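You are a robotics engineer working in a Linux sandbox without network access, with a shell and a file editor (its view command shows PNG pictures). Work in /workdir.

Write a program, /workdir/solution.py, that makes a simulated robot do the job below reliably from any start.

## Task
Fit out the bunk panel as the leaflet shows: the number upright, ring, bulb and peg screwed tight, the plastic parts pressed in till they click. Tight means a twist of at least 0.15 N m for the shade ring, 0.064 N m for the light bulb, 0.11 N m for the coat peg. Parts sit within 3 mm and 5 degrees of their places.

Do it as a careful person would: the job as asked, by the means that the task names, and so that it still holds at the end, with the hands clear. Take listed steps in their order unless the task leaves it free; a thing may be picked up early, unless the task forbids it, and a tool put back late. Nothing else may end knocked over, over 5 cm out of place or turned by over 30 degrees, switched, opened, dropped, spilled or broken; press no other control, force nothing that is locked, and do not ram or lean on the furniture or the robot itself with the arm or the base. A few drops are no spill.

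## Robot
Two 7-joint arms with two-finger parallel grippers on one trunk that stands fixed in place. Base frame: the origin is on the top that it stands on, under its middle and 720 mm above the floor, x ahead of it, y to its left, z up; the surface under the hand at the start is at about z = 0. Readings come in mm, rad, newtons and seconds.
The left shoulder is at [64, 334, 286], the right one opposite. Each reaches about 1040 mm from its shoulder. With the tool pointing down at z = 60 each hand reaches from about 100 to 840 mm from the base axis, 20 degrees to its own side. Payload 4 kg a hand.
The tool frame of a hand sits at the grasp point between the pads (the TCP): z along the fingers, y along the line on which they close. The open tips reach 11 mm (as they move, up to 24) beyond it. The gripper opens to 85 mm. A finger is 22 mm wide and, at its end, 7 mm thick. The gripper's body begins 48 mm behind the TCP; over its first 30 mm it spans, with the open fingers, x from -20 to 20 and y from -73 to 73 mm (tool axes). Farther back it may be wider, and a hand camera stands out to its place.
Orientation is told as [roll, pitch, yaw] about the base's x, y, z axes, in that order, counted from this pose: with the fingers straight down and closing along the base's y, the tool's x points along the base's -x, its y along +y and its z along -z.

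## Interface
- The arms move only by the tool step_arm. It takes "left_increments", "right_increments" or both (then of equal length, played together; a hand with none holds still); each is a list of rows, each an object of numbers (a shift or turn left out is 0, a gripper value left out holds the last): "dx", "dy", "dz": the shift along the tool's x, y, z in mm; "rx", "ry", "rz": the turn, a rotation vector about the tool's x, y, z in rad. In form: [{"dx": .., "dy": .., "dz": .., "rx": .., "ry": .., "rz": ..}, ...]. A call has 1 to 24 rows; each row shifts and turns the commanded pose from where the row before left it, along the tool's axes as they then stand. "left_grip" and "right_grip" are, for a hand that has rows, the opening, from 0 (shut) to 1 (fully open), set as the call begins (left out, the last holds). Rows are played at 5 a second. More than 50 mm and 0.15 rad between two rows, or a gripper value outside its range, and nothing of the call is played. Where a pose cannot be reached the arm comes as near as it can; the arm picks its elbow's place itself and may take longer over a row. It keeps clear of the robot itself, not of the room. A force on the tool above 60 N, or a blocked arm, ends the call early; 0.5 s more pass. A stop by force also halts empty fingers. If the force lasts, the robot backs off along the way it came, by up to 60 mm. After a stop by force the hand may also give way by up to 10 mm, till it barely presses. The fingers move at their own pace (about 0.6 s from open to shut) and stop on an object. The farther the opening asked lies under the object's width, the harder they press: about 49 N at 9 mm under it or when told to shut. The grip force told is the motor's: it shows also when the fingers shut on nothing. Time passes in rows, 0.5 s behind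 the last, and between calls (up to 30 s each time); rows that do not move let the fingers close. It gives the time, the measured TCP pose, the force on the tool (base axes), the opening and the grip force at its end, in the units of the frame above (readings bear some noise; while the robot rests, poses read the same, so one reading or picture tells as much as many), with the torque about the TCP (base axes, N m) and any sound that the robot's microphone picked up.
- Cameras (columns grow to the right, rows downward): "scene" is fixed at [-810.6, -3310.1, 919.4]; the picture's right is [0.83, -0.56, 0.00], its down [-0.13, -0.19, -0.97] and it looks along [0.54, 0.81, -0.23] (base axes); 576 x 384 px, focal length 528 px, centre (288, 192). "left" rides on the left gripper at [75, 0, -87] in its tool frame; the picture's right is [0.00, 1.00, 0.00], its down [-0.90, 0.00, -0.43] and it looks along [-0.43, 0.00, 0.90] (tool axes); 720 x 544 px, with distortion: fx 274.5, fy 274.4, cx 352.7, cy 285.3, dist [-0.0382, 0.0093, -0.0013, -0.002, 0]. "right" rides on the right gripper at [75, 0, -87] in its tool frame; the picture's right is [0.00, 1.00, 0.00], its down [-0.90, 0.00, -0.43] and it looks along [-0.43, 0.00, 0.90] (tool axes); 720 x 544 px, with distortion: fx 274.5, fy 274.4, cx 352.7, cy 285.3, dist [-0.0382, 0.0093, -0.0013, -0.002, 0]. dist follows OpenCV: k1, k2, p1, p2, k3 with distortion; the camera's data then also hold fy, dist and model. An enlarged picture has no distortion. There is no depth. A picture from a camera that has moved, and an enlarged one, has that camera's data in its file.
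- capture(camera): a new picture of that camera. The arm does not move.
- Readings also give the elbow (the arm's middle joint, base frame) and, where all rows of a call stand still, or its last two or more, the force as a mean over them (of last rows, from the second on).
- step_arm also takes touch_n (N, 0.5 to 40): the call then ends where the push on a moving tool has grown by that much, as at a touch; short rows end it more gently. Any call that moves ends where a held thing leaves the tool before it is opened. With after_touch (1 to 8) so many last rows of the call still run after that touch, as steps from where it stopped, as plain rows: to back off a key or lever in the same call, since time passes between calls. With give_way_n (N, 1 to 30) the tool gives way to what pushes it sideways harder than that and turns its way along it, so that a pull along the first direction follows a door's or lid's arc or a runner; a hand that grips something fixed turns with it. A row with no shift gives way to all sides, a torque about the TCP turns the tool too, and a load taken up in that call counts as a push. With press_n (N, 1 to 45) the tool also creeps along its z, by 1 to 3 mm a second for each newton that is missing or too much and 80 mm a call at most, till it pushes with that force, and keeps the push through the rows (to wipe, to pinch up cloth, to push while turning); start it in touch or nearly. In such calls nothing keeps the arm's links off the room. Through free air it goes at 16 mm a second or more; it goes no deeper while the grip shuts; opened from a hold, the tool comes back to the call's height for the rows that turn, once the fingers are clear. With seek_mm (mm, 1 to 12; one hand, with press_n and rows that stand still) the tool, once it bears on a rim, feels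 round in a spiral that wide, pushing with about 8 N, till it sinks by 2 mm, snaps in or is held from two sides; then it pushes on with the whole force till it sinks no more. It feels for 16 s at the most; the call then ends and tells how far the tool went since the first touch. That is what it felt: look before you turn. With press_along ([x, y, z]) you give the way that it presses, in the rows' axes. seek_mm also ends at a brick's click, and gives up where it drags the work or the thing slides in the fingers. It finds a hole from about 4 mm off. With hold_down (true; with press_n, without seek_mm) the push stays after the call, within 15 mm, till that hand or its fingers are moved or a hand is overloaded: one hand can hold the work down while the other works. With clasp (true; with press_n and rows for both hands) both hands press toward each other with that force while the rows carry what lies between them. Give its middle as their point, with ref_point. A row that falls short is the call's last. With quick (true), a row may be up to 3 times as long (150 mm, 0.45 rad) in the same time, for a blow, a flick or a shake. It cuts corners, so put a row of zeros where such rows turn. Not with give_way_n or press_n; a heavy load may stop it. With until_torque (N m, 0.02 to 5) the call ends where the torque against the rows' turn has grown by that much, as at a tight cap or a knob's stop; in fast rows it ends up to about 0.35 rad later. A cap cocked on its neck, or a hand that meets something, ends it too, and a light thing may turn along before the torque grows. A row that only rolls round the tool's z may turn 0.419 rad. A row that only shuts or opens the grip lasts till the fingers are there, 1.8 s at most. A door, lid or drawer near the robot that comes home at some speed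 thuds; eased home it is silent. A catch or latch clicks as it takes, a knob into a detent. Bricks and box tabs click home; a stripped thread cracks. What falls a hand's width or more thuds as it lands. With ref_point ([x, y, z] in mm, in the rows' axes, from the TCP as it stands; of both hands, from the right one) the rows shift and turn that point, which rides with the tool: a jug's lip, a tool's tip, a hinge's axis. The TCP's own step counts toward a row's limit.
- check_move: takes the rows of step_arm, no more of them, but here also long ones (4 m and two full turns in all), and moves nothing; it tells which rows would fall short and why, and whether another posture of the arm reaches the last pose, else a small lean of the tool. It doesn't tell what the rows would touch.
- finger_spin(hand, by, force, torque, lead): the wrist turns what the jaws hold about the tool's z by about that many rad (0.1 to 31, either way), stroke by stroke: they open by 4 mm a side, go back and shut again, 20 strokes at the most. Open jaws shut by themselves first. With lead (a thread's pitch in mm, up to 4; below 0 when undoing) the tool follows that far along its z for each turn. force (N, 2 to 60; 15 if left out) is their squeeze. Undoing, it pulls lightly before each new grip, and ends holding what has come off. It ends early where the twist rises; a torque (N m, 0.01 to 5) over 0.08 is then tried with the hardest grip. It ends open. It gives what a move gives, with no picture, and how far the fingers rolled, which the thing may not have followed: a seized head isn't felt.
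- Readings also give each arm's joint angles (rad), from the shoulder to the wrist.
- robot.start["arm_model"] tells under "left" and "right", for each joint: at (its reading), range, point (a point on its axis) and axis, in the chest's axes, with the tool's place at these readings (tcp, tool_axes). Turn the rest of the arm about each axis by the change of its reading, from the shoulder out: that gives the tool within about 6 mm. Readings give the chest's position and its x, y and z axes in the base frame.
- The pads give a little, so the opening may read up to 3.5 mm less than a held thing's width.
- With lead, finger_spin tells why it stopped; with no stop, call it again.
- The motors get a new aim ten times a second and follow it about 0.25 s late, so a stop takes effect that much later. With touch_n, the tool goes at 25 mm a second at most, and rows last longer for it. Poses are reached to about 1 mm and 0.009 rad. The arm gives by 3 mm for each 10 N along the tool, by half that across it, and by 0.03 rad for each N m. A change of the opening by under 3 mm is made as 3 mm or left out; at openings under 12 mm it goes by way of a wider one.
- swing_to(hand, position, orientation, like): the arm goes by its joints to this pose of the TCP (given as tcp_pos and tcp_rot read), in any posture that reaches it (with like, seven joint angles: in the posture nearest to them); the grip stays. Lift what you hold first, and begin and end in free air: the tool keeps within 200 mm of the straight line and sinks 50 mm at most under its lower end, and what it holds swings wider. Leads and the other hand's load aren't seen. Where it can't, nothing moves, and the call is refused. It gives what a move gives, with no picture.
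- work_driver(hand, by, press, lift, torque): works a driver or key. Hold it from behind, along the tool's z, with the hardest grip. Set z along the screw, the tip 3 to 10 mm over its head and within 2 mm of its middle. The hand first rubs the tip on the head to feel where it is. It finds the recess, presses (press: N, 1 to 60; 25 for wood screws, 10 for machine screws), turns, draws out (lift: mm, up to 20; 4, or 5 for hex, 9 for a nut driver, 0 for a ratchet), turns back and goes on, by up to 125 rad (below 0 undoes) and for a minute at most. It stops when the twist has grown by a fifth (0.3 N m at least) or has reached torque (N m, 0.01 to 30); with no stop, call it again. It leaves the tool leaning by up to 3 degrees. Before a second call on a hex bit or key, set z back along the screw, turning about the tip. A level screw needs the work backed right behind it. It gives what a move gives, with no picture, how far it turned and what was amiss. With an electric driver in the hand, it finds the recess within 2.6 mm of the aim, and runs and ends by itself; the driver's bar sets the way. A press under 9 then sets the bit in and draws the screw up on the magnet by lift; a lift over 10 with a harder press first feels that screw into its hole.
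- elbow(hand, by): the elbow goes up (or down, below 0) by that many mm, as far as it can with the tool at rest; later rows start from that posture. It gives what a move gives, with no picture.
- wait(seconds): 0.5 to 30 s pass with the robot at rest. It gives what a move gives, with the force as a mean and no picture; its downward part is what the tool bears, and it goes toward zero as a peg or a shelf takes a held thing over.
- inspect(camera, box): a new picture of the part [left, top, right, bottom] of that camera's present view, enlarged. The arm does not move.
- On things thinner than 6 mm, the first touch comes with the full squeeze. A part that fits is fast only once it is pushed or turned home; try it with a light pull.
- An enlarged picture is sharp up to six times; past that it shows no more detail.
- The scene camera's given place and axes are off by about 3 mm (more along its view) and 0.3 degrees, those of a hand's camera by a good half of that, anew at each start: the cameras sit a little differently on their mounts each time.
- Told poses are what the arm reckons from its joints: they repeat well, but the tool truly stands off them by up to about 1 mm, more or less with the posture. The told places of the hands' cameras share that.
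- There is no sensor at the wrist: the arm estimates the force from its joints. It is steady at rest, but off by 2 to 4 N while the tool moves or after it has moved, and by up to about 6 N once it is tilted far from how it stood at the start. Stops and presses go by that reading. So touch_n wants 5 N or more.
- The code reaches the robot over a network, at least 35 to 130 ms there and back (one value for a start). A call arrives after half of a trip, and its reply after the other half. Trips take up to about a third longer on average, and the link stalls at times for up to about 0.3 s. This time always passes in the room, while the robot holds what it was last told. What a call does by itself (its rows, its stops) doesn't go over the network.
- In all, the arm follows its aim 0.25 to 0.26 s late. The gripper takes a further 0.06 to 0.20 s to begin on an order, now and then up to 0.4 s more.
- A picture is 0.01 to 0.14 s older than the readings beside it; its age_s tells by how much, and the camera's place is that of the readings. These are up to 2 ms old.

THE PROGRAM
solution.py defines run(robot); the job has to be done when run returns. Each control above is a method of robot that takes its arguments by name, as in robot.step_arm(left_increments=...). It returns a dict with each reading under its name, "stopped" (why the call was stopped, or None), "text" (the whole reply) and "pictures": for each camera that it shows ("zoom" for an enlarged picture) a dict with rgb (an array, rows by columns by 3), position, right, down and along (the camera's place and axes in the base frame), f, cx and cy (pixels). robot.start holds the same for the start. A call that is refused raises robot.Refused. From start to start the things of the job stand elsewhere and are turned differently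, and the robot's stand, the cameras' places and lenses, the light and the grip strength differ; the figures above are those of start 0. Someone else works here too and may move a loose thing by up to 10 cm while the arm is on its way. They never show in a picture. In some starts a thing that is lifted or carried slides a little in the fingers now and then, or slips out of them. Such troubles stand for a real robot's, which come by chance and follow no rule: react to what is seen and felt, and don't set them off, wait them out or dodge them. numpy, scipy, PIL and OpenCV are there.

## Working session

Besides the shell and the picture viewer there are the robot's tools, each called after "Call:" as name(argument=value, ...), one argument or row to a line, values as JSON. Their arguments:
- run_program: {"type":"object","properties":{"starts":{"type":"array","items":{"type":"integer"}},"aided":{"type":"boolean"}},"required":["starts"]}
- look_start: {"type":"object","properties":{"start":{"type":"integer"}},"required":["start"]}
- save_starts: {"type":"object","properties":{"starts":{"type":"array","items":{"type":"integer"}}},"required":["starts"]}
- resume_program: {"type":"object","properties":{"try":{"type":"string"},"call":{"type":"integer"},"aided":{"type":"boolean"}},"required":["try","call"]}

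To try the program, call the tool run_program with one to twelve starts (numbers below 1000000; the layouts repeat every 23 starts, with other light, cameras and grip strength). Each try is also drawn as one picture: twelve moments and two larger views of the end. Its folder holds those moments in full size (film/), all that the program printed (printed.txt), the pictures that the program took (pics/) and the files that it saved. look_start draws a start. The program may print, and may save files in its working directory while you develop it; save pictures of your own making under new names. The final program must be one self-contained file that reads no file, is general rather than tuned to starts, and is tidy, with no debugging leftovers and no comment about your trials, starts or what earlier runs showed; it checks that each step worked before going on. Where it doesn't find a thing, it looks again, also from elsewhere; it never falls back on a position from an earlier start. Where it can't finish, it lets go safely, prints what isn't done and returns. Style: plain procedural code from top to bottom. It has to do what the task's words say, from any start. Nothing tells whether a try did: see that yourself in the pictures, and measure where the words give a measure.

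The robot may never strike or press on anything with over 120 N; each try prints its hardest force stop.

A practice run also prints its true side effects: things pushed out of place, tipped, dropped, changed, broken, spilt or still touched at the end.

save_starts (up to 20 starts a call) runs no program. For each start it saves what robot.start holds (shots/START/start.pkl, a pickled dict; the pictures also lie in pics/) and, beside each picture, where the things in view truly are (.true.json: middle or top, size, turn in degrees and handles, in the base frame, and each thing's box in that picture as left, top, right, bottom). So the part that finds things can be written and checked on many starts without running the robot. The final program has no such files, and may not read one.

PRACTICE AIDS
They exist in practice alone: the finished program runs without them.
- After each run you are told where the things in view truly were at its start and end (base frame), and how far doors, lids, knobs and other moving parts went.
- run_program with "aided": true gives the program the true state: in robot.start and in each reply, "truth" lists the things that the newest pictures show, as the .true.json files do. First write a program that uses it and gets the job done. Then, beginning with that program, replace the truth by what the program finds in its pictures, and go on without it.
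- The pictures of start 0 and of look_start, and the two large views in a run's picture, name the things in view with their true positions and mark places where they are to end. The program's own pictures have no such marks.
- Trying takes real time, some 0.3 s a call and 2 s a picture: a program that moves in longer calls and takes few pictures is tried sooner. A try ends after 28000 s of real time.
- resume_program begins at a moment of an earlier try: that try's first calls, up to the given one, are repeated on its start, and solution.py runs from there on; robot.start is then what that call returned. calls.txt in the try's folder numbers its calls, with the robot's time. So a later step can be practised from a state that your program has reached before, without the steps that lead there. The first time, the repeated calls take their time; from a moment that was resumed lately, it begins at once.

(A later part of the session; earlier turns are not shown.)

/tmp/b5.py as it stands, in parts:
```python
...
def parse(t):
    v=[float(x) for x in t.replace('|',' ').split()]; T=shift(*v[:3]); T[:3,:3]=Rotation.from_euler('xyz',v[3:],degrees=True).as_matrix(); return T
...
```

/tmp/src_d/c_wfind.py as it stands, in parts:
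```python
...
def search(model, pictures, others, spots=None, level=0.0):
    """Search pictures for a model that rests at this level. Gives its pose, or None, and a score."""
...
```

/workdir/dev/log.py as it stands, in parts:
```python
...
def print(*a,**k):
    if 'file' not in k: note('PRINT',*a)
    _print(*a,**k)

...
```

```bash
cd /workdir; for s in 106 108 109 110 111 116; do echo "== $s"; grep -n "TROUBLE" runs/040_start$s/log.txt | cut -c1-160 | awk '!s[$1 $2]++' | head -8; done; python3 dev/lg.py 040_start109 560 650 | cut -c1-200
```

```text
== 106
238:[161 520] approach TROUBLE no way to take the frame
264:[181 562] approach TROUBLE no way to take the frame
704:[504 1114] take TROUBLE the fingers missed the peg
== 108
261:[183 558] take TROUBLE the fingers missed the frame
== 109
153:[106 239] take TROUBLE the fingers missed the ring
855:[611 1424] seat_part TROUBLE the right bracket does not sit in its place
== 110
301:[204 620] seat_part TROUBLE the frame does not sit in its place
447:[306 792] travel TROUBLE the right arm did not get through (stopped in row 1 (right hand): the held thing left the tool; the commanded pose is now the measu
448:[306 792] line_up TROUBLE the right arm did not get through (stopped in row 1 (right hand): the held thing left the tool; the commanded pose is now the meas
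449:[306 792] seat_part TROUBLE the right arm did not get through (stopped in row 1 (right hand): the held thing left the tool; the commanded pose is now the me
== 111
302:[203 573] travel TROUBLE the left arm did not get through (stopped in row 7 (left hand): the held thing left the tool; the commanded pose is now the measure
303:[203 573] line_up TROUBLE the left arm did not get through (stopped in row 7 (left hand): the held thing left the tool; the commanded pose is now the measur
304:[203 573] set_down TROUBLE the left arm did not get through (stopped in row 7 (left hand): the held thing left the tool; the commanded pose is now the measu
547:[387 926] travel TROUBLE the left arm did not get through (stopped in row 13 (left hand): the held thing left the tool; the commanded pose is now the measur
548:[387 926] line_up TROUBLE the left arm did not get through (stopped in row 13 (left hand): the held thing left the tool; the commanded pose is now the measu
549:[387 926] seat_part TROUBLE the left arm did not get through (stopped in row 13 (left hand): the held thing left the tool; the commanded pose is now the mea
== 116
897:[653 1478] take TROUBLE the left arm did not get through (stopped in row 5 (left hand): the held thing left the tool; the commanded pose is now the measured
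564  held left bracket a0.90 (0.6 -0.3 0.5 | -0.5 0 -0.9)
565  base panel a0.69 change (-0.4 2.6 -0.4 | 0.3 0.4 0.1)
565  base panel a0.62 change (0.2 -0.4 0.2 | -0.2 -0.2 -0.2)
567   l 9 {touch_n: 7} F [1.6,0.5,0.8] gap 8.9 44.4 part(-85.3 -54.3 21.9 | 0 -0.1 0) @4 touch
569   l 6 {press_n: 10,seek_mm: 4} F [1.4,-0.9,-0.2] gap 9.1 44 part(-85.6 -54.1 8.3 | -0.3 0.3 0) @6 it sank and bears again,or is held from two sides {the left tool went since the first touch: [0.3,
577  base panel a0.74 change (-0.1 -0.1 -0.3 | 0 0.1 0)
577  base panel a0.69 change (0.1 0.1 0.3 | 0.1 0 0)
577  seated left bracket 0.79 (-0.7 -0.4 0.1 | 0.2 0.5 -0.4)
577 1367s ===== right bracket
577  plan_staging right bracket left cost 3.6 open 25 lean 30/30 base None from (178.9 387.6 3.4 | 0.1 -0.2 -95.4) to (400 300 0 | 0 0 0)
580  seen_again right bracket True a0.67 (176.6 388.4 3.9 | 0.1 -0.2 -95.4)
580  approach right bracket left cost 3.6 open 25 lean 30/30 base None from (176.6 388.4 3.9 | 0.1 -0.2 -95.4) to (400 300 0 | 0 0 0)
584  low_way 11 poses z 107 116 141 141 141 116 91 84 84 83 83
587  held right bracket a0.96 (0.4 0 1.2 | 0 0.7 -0.1)
591 1392s ===== right bracket
594  seen_again right bracket True a0.84 (401 301.5 -0.9 | 0 0.1 0.1)
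594  approach right bracket left cost 2.7 open 25 lean 0/0 base panel from (401 301.5 -0.9 | 0 0.1 0.1) to (314 30.6 8.5 | 0.2 0.1 8.7)
598  low_way 13 poses z 90 90 84 84 84 84 84 84 84 108 108 108 108
601  held right bracket a0.90 (-1 0.1 0.7 | -0.5 -0.6 -0.3)
602  base panel a0.61 change (-0.4 0 0.4 | -0.1 -0.1 0.2)
602  base panel a0.67 change (0 0.5 -0.2 | 0.2 -0.2 0)
611  base panel a0.64 change (0.1 -0.8 0.1 | -0.2 0.2 -0.1)
611  base panel a0.76 change (0.1 0.4 -0.2 | 0.1 -0.1 -0.1)
611  seated right bracket 0.69 (0.5 -1 3.9 | -1.1 -0.3 -0.5)
611  seat_part TROUBLE the right bracket does not sit in its place
611  PRINT Trying again: the right bracket does not sit in its place.
618  best_match right bracket [613,616,618] table 0.00 None space 0.39 (313.7 30.2 9 | 0 0.1 8.6) => 0.33 cpu 6.1
618  find_again right bracket(313.7 30.2 9 | 0 0.1 8.6) cpu 6.7
618 1431s ===== right bracket
620  seen_again right bracket True a0.84 (313.9 31.1 8.2 | 0 0.1 8.5)
620  approach right bracket left cost 2.2 open 25 lean 0/0 base panel from (313.9 31.1 8.2 | 0 0.1 8.5) to (313.9 30.7 8.7 | 0.2 0 8.7)
626  held right bracket a0.85 (-0.7 0.2 0.5 | -0.3 -0.5 0)
627  base panel a0.63 change (-0.3 -0.1 0.5 | -0.1 0.1 0.1)
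627  base panel a0.65 change (0 0.5 -0.1 | 0.1 -0.2 0)
629   l 9 {touch_n: 7} F [1.2,0.2,0.2] gap 8.9 43.8 part(85.1 -54.1 20.6 | 0.2 0.1 0) @5 touch
638  base panel a0.65 change (-0.1 -0.4 -0.3 | -0.2 0.2 0)
638  base panel a0.80 change (0.3 0 -0.1 | 0.1 -0.1 -0.2)
638  seated right bracket 0.75 (-0.4 -1.2 0.9 | -2.9 0.5 0)
638 1462s ===== ledge
645  seen_again ledge True a0.90 (270.9 389.2 3 | 0.2 -0.1 -95.4)
645  approach ledge right cost 5.3 open 25 lean 15/15 base panel from (270.9 389.2 3 | 0.2 -0.1 -95.4) to (227 35.6 23.8 | 0.1 0 8.7)
649  low_way 18 poses z 111 116 98 100 119 130 141 170 170
```

```bash
cd /workdir; python3 dev/lg.py 040_start108 | grep "=====\|base panel" | awk '{print}' | python3 -c "
import sys,re
for l in sys.stdin:
    m=re.search(r'change \(([^)]*)\)',l)
    if not m: print(l.strip()); continue
    v=[float(x) for x in m[1].replace('|',' ').split()]
    if abs(v[0])+abs(v[1])>2.5 or abs(v[5])>0.8: print('    ',l.strip())
"
```

```text
40 101s ===== holder
46  approach holder right cost 3.1 open 42 lean 0/0 base panel from (397.5 -151 0.4 | 0.1 0.1 7.5) to (316 159.6 10 | 0 0 -0.1)
77 188s ===== shade
81  approach shade right cost 3.2 open 74 lean 0/0 base panel from (415.1 -384.9 0.5 | 0 0 20.3) to (315.6 159.8 32.2 | 0 0 89.9)
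99 226s ===== ring
105  approach ring left cost 4.5 open 53 lean 0/0 base panel from (436 442.4 0.2 | 0 0 -10.5) to (316 158.1 33.5 | -0.1 -0.1 -60.1)
     125  base panel a0.91 change (-1.4 0.1 0 | -0.1 -0.2 -0.9)
125 354s ===== bulb
150 404s ===== bulb
157  approach bulb left cost 3.1 open 61 lean 2/0 base panel from (324.1 -157.3 5.1 | -0.5 -1.5 151) to (317.4 159.8 38.1 | -0.1 -0.1 179)
     175  base panel a0.90 change (-4 -5.8 0.3 | 0 0 -4.1)
175 538s ===== frame
178  approach frame left cost 2.5 open 20 lean 0/0 base panel from (185.5 -188.6 0.1 | 0.2 0 -90.9) to (305.1 -9 9.6 | -0.1 0.2 -95.1)
190 570s ===== frame
202 591s ===== frame
204  approach frame left cost 1.7 open 20 lean 0/0 base panel from (220 -240.5 -0.3 | 0.1 -0.1 -119.9) to (305.1 -9 9.6 | -0.1 0.2 -95.1)
218 612s ===== orange module
235 648s ===== orange module
260 701s ===== orange module
264  approach orange module right cost 3.7 open 48 lean 0/0 base panel from (399.3 -300 0.4 | 0 0 120.1) to (307.4 20.4 13.8 | -0.1 0 -95.1)
305 776s ===== blue module
326 822s ===== blue module
333  approach blue module right cost 4 open 48 lean 0/0 base panel from (341 -479.2 0.3 | 0 0 89.2) to (304.5 -8.8 14.1 | 0 0 -95.1)
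371 900s ===== black module
390 939s ===== black module
408 977s ===== black module
413  approach black module left cost 3.3 open 48 lean 0/0 base panel from (220 -239.5 0 | 0 -0.1 -90) to (302.3 -37.3 14.6 | -0.1 0.2 -95.2)
435 1019s ===== cover
451 1051s ===== cover
457  approach cover left cost 4.5 open 74 lean 0/0 base panel from (281.7 -301.2 -0.1 | 0.1 0.1 179.8) to (305.5 -8.5 26.7 | 0 0.1 -95.2)
477 1100s ===== peg
496 1137s ===== peg
500  approach peg left cost 3.2 open 46 lean 0/0 base panel from (460 480.3 0.2 | 0 0 -83.6) to (186.3 74.5 23.9 | 0 -0.1 -170.2)
520 1289s ===== tile
532  approach tile left cost 4.9 open 52 lean 0/0 base panel from (458.6 -222.6 -0.1 | 0 0 -30.9) to (316.8 90.4 12 | 0.1 0 -95.2)
551 1349s ===== left bracket
555  approach left bracket left cost 5.6 open 25 lean 15/15 base panel from (211 457.2 3.7 | 0.1 -0.2 -104.4) to (217.4 156.8 8.5 | -0.1 -0.2 -95.2)
574 1384s ===== right bracket
576  approach right bracket left cost 6.8 open 25 lean 30/30 base panel from (189.5 380.5 3.4 | 0.1 0 -104.6) to (201.8 -12.7 9.4 | 0.1 -0.1 -95.2)
593 1415s ===== ledge
601  approach ledge right cost 4.6 open 25 lean 15/15 base panel from (281.9 366.7 4.3 | -0.4 -0.2 -104.6) to (227.4 70.8 24.3 | 0.1 0 -95.2)
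```

```bash
cd /workdir; python3 dev/lg.py 040_start108 157 176 -v | cut -c1-330; echo; python3 dev/lg.py 040_start106 150 215 | cut -c1-200; echo;  python3 dev/lg.py 040_start110 186 232 | cut -c1-200
```

```text
157  seen_again bulb True a0.97 (323.9 -157.2 4 | 0 0 149.7) -> (325.2 -158.4 5.1 | 0 0 151)
157  approach bulb left cost 3.1 open 61 lean 2/0 base panel from (324.1 -157.3 5.1 | -0.5 -1.5 151) to (317.4 159.8 38.1 | -0.1 -0.1 179)
159   l 13 {touch_n: 9} -> [325.7,-159.1,60.3] F [0.9,-0.6,1.4] gap 61.6 0
161  low_way 14 poses z 98 98 99 99 99 93 93 93 93 93 95 120 127 127
164  held bulb a0.84 (0.9 -0.8 0.7 | 0.2 0.8 0)
165  base panel a0.73 change (-0.3 -0.1 -0.2 | 0 -0.2 0)
165  base panel a0.66 change (-0.1 0 -0.1 | 0 0.1 0)
167   l 11 {touch_n: 7} F [-0.9,0.8,3.4] gap 44 16 part(-98.3 46.3 46.7 | 0.1 0 -89.9) @8 touch
170   finger_spin l 0 {by: 20,force: 20,torque: 0.1,lead: 2.8} -> [317.7,160.7,94.3] F [1.4,-1.4,1.1] gap 64.3 0 {fingers rolled: 16.755,strokes: 6}
171   finger_spin l 0 {by: 20,force: 20,torque: 0.1,lead: 2.8} -> [317.8,160.2,93.5] F [-0.5,-0.5,0.2] gap 64.3 0 TIGHT {fingers rolled: 1.99,strokes: 3}
175  base panel a0.90 change (-4 -5.8 0.3 | 0 0 -4.1)
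175  base panel a0.78 change (0.2 0.1 0 | 0 0.2 0)
175  seated bulb 0.89 (0.2 -0.4 0.9 | -0.2 0.1 0)
175 538s ===== frame

150  held bulb a0.85 (0.6 0.7 0 | -1.7 0.5 0)
151  base panel a0.77 change (-0.5 0 -0.3 | 0 -0.1 -0.1)
151  base panel a0.66 change (0.1 -0.3 0.3 | 0.1 0 -0.2)
153   l 11 {touch_n: 7} F [1,-0.7,0.7] gap 44.4 18.6 part(-97.7 46.2 46.8 | 0.3 -0.3 -44.8) @9 touch
156   finger_spin l 0 {by: 20,force: 20,torque: 0.1,lead: 2.8} -> [332.8,99.3,97.3] F [1.5,-1,0.5] gap 64.4 0 {fingers rolled: 16.406,strokes: 6}
157   finger_spin l 0 {by: 20,force: 20,torque: 0.1,lead: 2.8} -> [332.9,99.6,96.8] F [1.3,-1,-1] gap 64.4 0.1 TIGHT {fingers rolled: 2.094,strokes: 3}
161  base panel a0.83 change (-0.3 0.3 -0.3 | -0.1 0 0.3)
161  base panel a0.75 change (0.2 0.2 -0.1 | 0.1 0.1 0.1)
161  seated bulb 0.90 (-0.3 -0.1 1.1 | 0.3 0.4 -0.1)
161 520s ===== frame
161  plan_staging frame None
161  approach TROUBLE no way to take the frame
161  PRINT Trying again: no way to take the frame.
171  best_match frame [165,168,171] table 0.30 (199.9 -400.1 -1.1 | 0.2 -0.1 178.7) space 0.32 (200.6 -399.3 0.2 | -2.9 0.1 178.8) => 0.30
171  find_again frame(199.9 -400.1 -1.1 | 0.2 -0.1 178.7)
171 540s ===== frame
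171  plan_staging frame None
177   r 5 {touch_n: 6} -> [206.9,-413.4,35.4] F [-0.3,-1.6,0.6] gap 0 40.1 @2 touch
181  approach TROUBLE no way to take the frame
181  PRINT Trying again: no way to take the frame.
188  best_match frame [184,186,188] table 0.34 (201 -457.5 -0.1 | 0.1 0.1 -2.6) space 0.34 (201 -457.5 -0.1 | -0.2 -0.1 177.3) => 0.34
188  find_again frame(201 -457.5 -0.1 | -0.1 -0.1 177.4)
188 573s ===== frame
188  plan_staging frame right cost 3.3 open 20 lean 30/30 base None from (201 -457.5 -0.1 | -0.1 -0.1 177.4) to (460 -360 0 | 0 0 180)
191  seen_again frame True a0.85 (200.3 -456.5 0.9 | 0.2 -0.1 177.5)
191  approach frame right cost 3.3 open 20 lean 30/30 base None from (200.3 -456.5 0.9 | 0.2 -0.1 177.5) to (460 -360 0 | 0 0 180)
195  low_way 13 poses z 53 53 64 64 71 71 71 47 47 47 47 46 46
198  held frame a0.81 (-0.2 0.1 0.4 | 0.2 0 0.4)
203 606s ===== frame
205  seen_again frame True a0.86 (460.2 -360.5 0.3 | 0 0.3 179.8)
205  approach frame right cost 3 open 20 lean 0/0 base panel from (460.2 -360.5 0.3 | 0 0.3 179.8) to (338.3 -70.5 9.9 | 0 0.2 -88.9)
209  low_way 13 poses z 55 55 48 56 73 73 77 77 77 71 71 71 71
213  held frame a0.86 (0.9 0.6 -0.3 | -0.1 0 -0.1)
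214  base panel a0.84 change (-0.9 -0.7 0.7 | -0.1 0 0.1)
214  base panel a0.79 change (-0.1 -0.2 -0.1 | 0 -0.1 0)

188  seen_again frame True a0.87 (255.3 -145.3 0.2 | 0.1 0.3 -170.6)
188  approach frame left cost 2.4 open 20 lean 0/0 base panel from (255.3 -145.3 0.2 | 0.1 0.3 -170.6) to (361.5 148.3 10.7 | 0.2 -0.1 -88.7)
192  low_way 14 poses z 56 56 49 49 49 49 49 73 73 73 73 73 73 73
195  held frame a0.88 (0.3 -0.8 4.2 | -0.7 0 0)
196  base panel a0.77 change (0.1 -0.6 0.3 | -0.1 0 -0.1)
196  base panel a0.77 change (0.4 -0.4 -0.5 | -0.3 0 0)
198   l 7 {touch_n: 7} F [0.8,-1.7,2.1] gap 4.5 42.3 part(73.1 47.6 14.8 | 0.1 0 -0.1) @7 touch
204  base panel a0.78 change (-0.1 1.1 0 | 0.3 0.1 0.1)
204  base panel a0.86 change (0.1 -0.5 -0.3 | -0.2 0.1 -0.1)
204  seated frame 0.83 (-1 -0.1 7.1 | 0.2 7.3 0)
204  seat_part TROUBLE the frame does not sit in its place
204  PRINT Trying again: the frame does not sit in its place.
211  best_match frame [207,209,211] table 0.15 (137.6 -113.8 -0.3 | 0.2 0.2 105.5) space 0.48 (360.8 148.8 17.2 | 0.2 7.4 -88.8) => 0.41
211  find_again frame(360.8 148.8 17.2 | 0.2 7.4 -88.8)
211 629s ===== frame
213  seen_again frame True a0.89 (360.5 148.3 17.3 | 0.3 7.4 -88.8)
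213  approach frame left cost 2.4 open 20 lean 7/0 base panel from (360.5 148.3 17.3 | 0.3 7.4 -88.8) to (361 147.5 9.8 | 0 0 -88.9)
219  held frame a0.88 (-0.7 -0.2 -0.3 | 0 -0.2 0.3)
220  base panel a0.78 change (-0.3 -0.5 0.8 | 0.1 -0.2 0)
220  base panel a0.76 change (0.2 -0.5 -0.4 | -0.3 0.1 0)
226  base panel a0.77 change (-0.2 1.1 0 | 0.4 0 0)
226  base panel a0.87 change (0.2 -0.3 -0.3 | -0.3 0 0)
226  seated frame 0.86 (0.1 0.3 1.5 | 0.3 0.1 0.1)
226 650s ===== orange module
229  seen_again orange module True a0.94 (478.2 -275.3 13.1 | 162.5 90 -43.8)
229  look_from_aside orange module True (451.3 -262 13.1 | 17.5 -90 136.2)
229  plan_staging orange module right cost 5.3 open 48 lean 45/45 base None from (451.3 -262 13.1 | 17.5 -90 136.2) to (460 -120 0 | 0 0 90)
```

```bash
cd /workdir; cp -r src /tmp/src_040; cat src/b_shapes.py; sed -n 1,95p src/d_kin.py
```

```text
# ---------------------------------------------------------------- shapes

def box(length, width, low, high, x=0.0, y=0.0):
    return np.array([[x + i * length / 2, y + j * width / 2, z]
                     for i in (-1, 1) for j in (-1, 1) for z in (low, high)])


def plug(length, width, high):
    """A box with a lead-in chamfer at its foot."""
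    return np.vstack([box(length, width, 1.5, high), box(length - 3, width - 3, 0, 1.5)])


def circle(radius, z, x=0.0, y=0.0, corners=32):
    angles = np.arange(corners) * 2 * np.pi / corners
    return np.column_stack([x + radius * np.cos(angles), y + radius * np.sin(angles), np.full(corners, z)])


def lathe(*profile):
    return np.vstack([circle(radius, z) for radius, z in profile])


def rectangle(length, width, z, x=0.0, y=0.0):
    return box(length, width, z, z, x, y)[[0, 4, 6, 2]]


def plate(outline, thickness, across):
    """An upright plate from its outline; it is thin along the axis numbered `across`."""
    return np.vstack([np.insert(np.array(outline, float), across, side * thickness / 2, axis=1) for side in (-1, 1)])


def solid(points):
    hull = ConvexHull(points)
    return SimpleNamespace(points=hull.points[hull.vertices], planes=np.unique(hull.equations.round(5), axis=0))


def creases(points):
    """The edges of a convex solid: both ends and the normals of both faces."""
    hull = ConvexHull(points)
    normals = hull.equations[:, :3]
    for i, neighbours in enumerate(hull.neighbors):
        for corner, j in enumerate(neighbours):
            if i < j and normals[i] @ normals[j] < 0.9999:
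                yield *hull.points[np.delete(hull.simplices[i], corner)], normals[i], normals[j]


def lying(corners, middle, axis, angle):
    """A body turned over by this angle, resting on the level with its middle over the origin."""
    pose = turn(axis, angle)
    x, y, _ = apply(pose, middle)
    return shift(-x, -y, -apply(pose, corners)[:, 2].min()) @ pose


def stable_rests(corners, middle, symmetry):
    """The ways in which a body can lie on a level top."""
    angles, rests = np.radians(np.arange(360)), []
    for axis in (Y,) if symmetry >= 4 else (Y, X):
        ups = Rotation.from_rotvec(-angles[:, None] * axis).apply(Z)
        height = ((middle - corners) @ ups.T).max(axis=0)
        lowest = np.all([height <= np.roll(height, i) for i in range(-10, 11)], axis=0)
        for i in np.flatnonzero(lowest):
            if (symmetry == 1 or i <= 180) and (axis is Y or i % 180):
                rests.append(lying(corners, middle, axis, angles[i]))
    return rests


def shape(colour, symmetry, solids, marks=(), holes=(), spacing=1.5):
    """A model from convex solids, with outlines of marks and holes on its level faces.

    `symmetry` tells how many times in a full turn about its z it looks the same.
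    """
    edges = [edge for points in solids for edge in creases(points)]
    for line in (*marks, *holes):
        normal = Z if line[0, 2] > 0 else -Z
        edges += [(a, b, normal, normal) for a, b in zip(line, np.roll(line, 1, axis=0))]
    samples = []
    for a, b, first, second in edges:
        count = max(1, int(np.linalg.norm(b - a) / spacing) - 1)
        samples += [(a + (b - a) * t, unit(b - a), first, second) for t in np.arange(1, count + 1) / (count + 1)]
    corners = np.vstack(solids)
    middle = np.average([points.mean(axis=0) for points in solids], axis=0,
                        weights=[ConvexHull(points).volume for points in solids])
    return SimpleNamespace(colour=colour, symmetry=symmetry, solids=[solid(points) for points in solids],
                           holes=list(holes), edges=np.array(samples), corners=corners, middle=middle,
                           radius=np.linalg.norm(corners - middle, axis=1).max(),
                           rests=stable_rests(corners, middle, symmetry))


def outside(model, points):
    """About how far outside a model each of these points in its frame lies."""
    return np.min([(points @ body.planes[:, :3].T + body.planes[:, 3]).max(axis=1) for body in model.solids], axis=0)


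ROUND = 24
PANEL_TOP = 24.0
LAMP_AT, TILE_AT, FRAME_AT, STUD_AT = (-98.0, 46.0), (-28.0, 50.0), (72.0, 48.0), (0.0, -78.0)
SLOT_X, SLOT_Y, BAY_PITCH = 85.0, -54.0, 29.0
MODULES = ("orange module", "blue module", "black module")
BRACKETS = ("left bracket", "right bracket")

MODULE_BODY = np.vstack([box(24, 32, 1.5, 28.5), box(21, 29, 0, 30)])
END_FOR_END = shift(z=30) @ turn(Y, np.pi)
GLOBE_AT = 53.5 * Z
GLOBE = [(22.5 * np.cos(a), GLOBE_AT[2] + 22.5 * np.sin(a)) for a in np.radians(np.arange(-78, 79, 13))]
SEVEN = np.array([[-9.4, 12.4, 23], [9.5, 12.4, 23], [9.5, 8.1, 23], [0.5, -12.6, 23], [-5.6, -12.6, 23],
                  [3.2, 7.4, 23], [-9.4, 7.4, 23]])
BRACKET = shape("brown", 1, [
    plug(9, 40, 15),
    plate([(-30, 15), (13, 15), (13, 71), (3, 71), (-30, 27)], 9, 0),
    plate([(13, 15), (23, 15), (23, 43), (13, 43)], 9, 0),
    plate([(23, 15), (34, 15), (34, 71), (23, 71)], 9, 0)])

SHAPES = {
    "leaflet": shape("paper", 2, [plate([(-96, 0), (96, 0), (0, 265)], 420, 0)], spacing=8.0),
    "panel": shape("pine", 1, [box(300, 200, 0, PANEL_TOP), lathe((3, 24), (3, 36)) + [*STUD_AT, 0]], spacing=3.0,
                   holes=[rectangle(28.6, 28.6, PANEL_TOP, *LAMP_AT), rectangle(28.6, 28.6, PANEL_TOP, *TILE_AT),
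                          rectangle(92.6, 42.6, PANEL_TOP, *FRAME_AT), rectangle(9.6, 40.6, PANEL_TOP, -SLOT_X, SLOT_Y),
                          rectangle(9.6, 40.6, PANEL_TOP, SLOT_X, SLOT_Y)]),
    "block": shape("tan", 2, [box(244, 144, 0, 18)], spacing=4.0),
    "ledge": shape("teal", 2, [
        plate([(-115, 28), (115, 28), (115, 58), (105, 68), (-105, 68), (-115, 58)], 9, 1),
        box(160, 9, 0, 28), box(25, 9, 0, 28, -102.5), box(25, 9, 0, 28, 102.5)], spacing=3.0),
    **{name: BRACKET for name in BRACKETS},
    "cover": shape("white", 2, [np.vstack([box(114, 58, 0, 11), box(112, 56, 0, 12)])], spacing=2.0,
                   holes=[rectangle(83.6, 33.6, 12)]),
    "frame": shape("grey", 2, [plug(92, 42, 14), box(108, 54, 14, 17)], spacing=2.0,
                   holes=[rectangle(24.6, 32.6, 17, i * BAY_PITCH) for i in (-1, 0, 1)]),
    "shade": shape("green", ROUND, [lathe((28.3, 0), (29.4, 13))], marks=[circle(13.4, 0), circle(27.3, 13)],
                   holes=[circle(13.4, 2)]),
    "tile": shape("red", 4, [plug(28, 28, 12), box(35.5, 35.5, 12.3, 22.7)]),
    "holder": shape("black", 4, [plug(28, 28, 14), lathe((24, 14), (24, 21), (23, 22)),
                                 lathe((13, 22), (13, 46.8), (11.8, 48))], marks=[circle(9, 48)]),
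    **{name: shape(name.split()[0], 2, [MODULE_BODY]) for name in MODULES},
    "stand": shape("pine", 4, [box(48, 48, 0, 22)], holes=[rectangle(15.3, 15.3, 22)]),
    "bulb": shape("white", ROUND, [lathe((3, 0), (6.7, 3.3), (6.7, 20.8)), lathe((8.3, 20.8), (18.3, 42)),
                                   lathe(*GLOBE, (0.5, 76))], spacing=3.0),
    "ring": shape("white", ROUND, [lathe((18.6, 0), (18.6, 22))], holes=[circle(13.3, 22)]),
    "peg": shape("brown", ROUND, [lathe((11, 0), (11, 14), (8.3, 23)),
                                  lathe((8.3, 23), (15, 27), (15, 37), (12, 40))]),
}
SHAPES["bulb"].rests = [shift(z=4)] + [lying(SHAPES["bulb"].corners, SHAPES["bulb"].middle, Y, np.radians(angle))
                                       for angle in (71, 98)]
SHAPES["tile"].rests.append(lying(SHAPES["tile"].corners, SHAPES["tile"].middle, Y, np.pi / 2))
for slim in (BRACKET, SHAPES["ledge"]):
    slim.rests = [np.eye(4)] + [rest for rest in slim.rests if abs(rest[2, 2]) < 0.9]
for fixed in ("leaflet", "panel", "block", "stand"):
    SHAPES[fixed].rests = [np.eye(4)]

MAST = [lathe((51, 0), (51, 55)), box(90, 76, 50, 90), box(210, 58, 85, 110, -31),
        np.vstack([circle(18, 105), circle(30, 780, -170)])]
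COLUMNS = [lathe(*profile) + [60, y, 0] for y in (-330, 330)
           for profile in (((48, 0), (48, 200)), ((50, 170), (85, 250), (85, 340)))]
FIXTURES = shape(None, 1, MAST + COLUMNS, spacing=100.0)


def tip_reach(gap):
    """How far the finger tips stand out beyond the TCP at this opening."""
    return 11 + 57.15 * (np.sqrt(1 - ((gap / 2 - 5.3) / 57.15) ** 2) - 0.759)


def gripper_solids(gap):
    """The pads, fingers, links and palm in the tool's frame."""
    tip, half = tip_reach(gap), gap / 2
    right = [box(22, 7.5, tip - 38, tip, 0, half + 3.5), box(15, 8, tip - 45, tip - 6, 0, half + 11),
             np.vstack([box(40, 38, tip - 48, tip - 40, 0, half + 15), box(40, 66, -76, -75, 0, 38)])]
    return [solid(points * [1, side, 1]) for points in right for side in (-1, 1)] + [solid(box(32, 64, -76, -49))]


# ---------------------------------------------------------------- the arms

UPPER_ARM, FOREARM, HAND_LENGTH = 420.8, 314.3, 309.5
JOINT_LOW = np.array([-2.9, -2.1, -2.9, 0.45, -2.8, -1.9, -2.75])
JOINT_HIGH = np.array([2.9, 2.1, 2.9, 2.45, 2.8, 1.9, 2.75])
JOINT_STOP = np.array([3.03, 2.18, 3.03, 2.52, 3.03, 2.02, 3.03])


def joint_signs(job, hand):
    """The arms mirror each other; these signs make every joint turn the same way."""
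    s = np.sign(job.arms[hand]["axis"][0][2])
    return np.array([s, 1, -s, 1, -s, 1, -s])


def shoulder(job, hand):
    return np.array([*job.arms[hand]["point"][0][:2], 0.0]) + job.chest


def forward(job, hand, joints):
    """The elbow's place and the tool's pose at these joint angles."""
    a = joints * joint_signs(job, hand)
    elbow = shift(*shoulder(job, hand)) @ turn(Z, a[0]) @ turn(Y, a[1]) @ shift(z=UPPER_ARM)
    wrist = elbow @ turn(Z, a[2]) @ turn(Y, a[3]) @ shift(z=FOREARM)
    return elbow[:3, 3], wrist @ turn(Z, a[4]) @ turn(Y, a[5]) @ turn(Z, a[6] + np.pi) @ shift(z=HAND_LENGTH)


def posture(job, hand, tool, near=None):
    """Joint angles, elbow up, that reach the tool pose well within the joints' ranges, or None.

    Of the wrist's two ways, that is taken which is nearer to the posture `near`, or else less twisted.
    """
    x, y, z = apply(tool, [0, 0, -HAND_LENGTH]) - shoulder(job, hand)
    reach = np.hypot(x, y)
    cosine = (reach ** 2 + z ** 2 - UPPER_ARM ** 2 - FOREARM ** 2) / (2 * UPPER_ARM * FOREARM)
    if abs(cosine) > 1 or reach < 150:
        return None
    heading, bend = np.arctan2(y, x), np.arccos(cosine)
    lean = np.arctan2(reach, z) - np.arctan2(FOREARM * np.sin(bend), UPPER_ARM + FOREARM * cosine)
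    rest = turn(Y, -lean - bend) @ turn(Z, -heading) @ tool
    least, ways = np.arctan(rest[1, 2] * rest[0, 2] / (rest[0, 2] ** 2 + 1e-9)), []
    for twist in (least, wrap(least + np.pi)):
        local = turn(Z, -twist) @ rest
        pitch = np.arctan2(local[0, 2], local[2, 2])
        roll = wrap(np.arctan2(local[1, 0], local[1, 1]) + np.pi)
        joints = np.array([heading, lean, 0, bend, twist, pitch, roll]) * joint_signs(job, hand)
        if np.all((joints > JOINT_LOW) & (joints < JOINT_HIGH)):
            if near is None:
                return joints
            ways.append(joints)
    return min(ways, key=lambda joints: np.linalg.norm(joints - near), default=None)


def follow(job, hand, joints, goal, elbow_up=False):
    """The joint angles that a straight move to this pose leads to, or None if it meets a joint's limit."""
    def offset(joints):
        tool, droop = forward(job, hand, joints)[1], np.clip(joints[2], -0.22, 0.22) - joints[2]
        return np.r_[(goal - tool)[:3, 3] / 300, tool[:3, :3] @ rotation_between(tool, goal), droop * elbow_up]

    for _ in range(30):
        error = offset(joints)
        if np.linalg.norm(error) < 0.005:
            return joints
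        slopes = np.column_stack([error - offset(joints + 1e-3 * e) for e in np.eye(7)]) / 1e-3
        step = slopes.T @ np.linalg.solve(slopes @ slopes.T + 1e-3 * np.eye(7), error)
        joints = joints + step * min(1.0, 0.15 / np.abs(step).max())
        if np.any(np.abs(joints) > JOINT_STOP):
            return None
    return None


def call(job, control, **arguments):
    """Work one of the robot's controls and keep its readings."""
    reply = getattr(job.robot, control)(**arguments)
    job.readings.update(reply)
    if job.at_work in CLICKING and any(sound in str(reply.get("heard")) for sound in ("snap", "click")):
        job.fast.add(job.at_work)
    return reply


def through(reply, hand):
    """Make sure that a move was not stopped."""
    if reply["stopped"]:
        raise Trouble(f"the {hand} arm did not get through ({reply['stopped']})")


def tool_pose(job, hand):
    pose = shift(*job.readings[hand + "_tcp_pos"])
    pose[:3, :3] = Rotation.from_euler("xyz", job.readings[hand + "_tcp_rot"]).as_matrix()
    return pose @ DOWN


def joints_now(job, hand):
    return np.array(job.readings[hand + "_joint angles"])
```

```bash
cd /workdir; cat src/*.py > solution.py; python3 - <<'EOF'
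import ast,re,builtins
s=open('/workdir/solution.py').read(); t=ast.parse(s)
print(len(s.splitlines()),'lines; longest',max(map(len,s.splitlines())))
defs=[n.name for n in t.body if isinstance(n,(ast.FunctionDef,ast.ClassDef))]
consts=[x.id for n in t.body if isinstance(n,ast.Assign) for tg in n.targets for x in ast.walk(tg) if isinstance(x,ast.Name)]
imports=[(a.asname or a.name).split('.')[0] for n in t.body if isinstance(n,(ast.Import,ast.ImportFrom)) for a in n.names]
loads=[n.id for n in ast.walk(t) if isinstance(n,ast.Name) and isinstance(n.ctx,ast.Load)]
print('unused',[d for d in defs+consts+imports if d not in loads])
print('twice',{d for d in defs+consts if (defs+consts).count(d)>1})
stores={n.id for n in ast.walk(t) if isinstance(n,ast.Name) and isinstance(n.ctx,ast.Store)}|{a.arg for n in ast.walk(t) if isinstance(n,ast.arguments) for a in n.args+n.kwonlyargs+[x for x in (n.vararg,n.kwarg) if x]}|{n.name for n in ast.walk(t) if isinstance(n,(ast.FunctionDef,ast.ClassDef))}|{n.name for n in ast.walk(t) if isinstance(n,ast.ExceptHandler)}
print('undefined',set(loads)-stores-set(imports)-set(dir(builtins)))
print([l for l in s.splitlines() if re.search(r'open\(|truth|pickle|imwrite|TODO|debug|start \d|trial[^s\[]',l)])
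print([l.strip() for l in s.splitlines() if 'print(' in l])
EOF
```

```text
2172 lines; longest 120
unused ['run']
twice {'SHAPES'}
undefined set()
['             for pose, _ in leading([trial for trial in trials if np.allclose(trial[0][2, :3], rest[2, :3])], 3)]']
['print(f"The {held.name} is let down where it is: {trouble}.")', 'print(f"Trying again: {trouble}.")', 'print(f"The arms are not parked: {trouble}.")', 'print("Not fitted: " + ", ".join(left) + "." if left else "All parts are fitted.")', 'print(f"Stopped: {trouble}.")']
```

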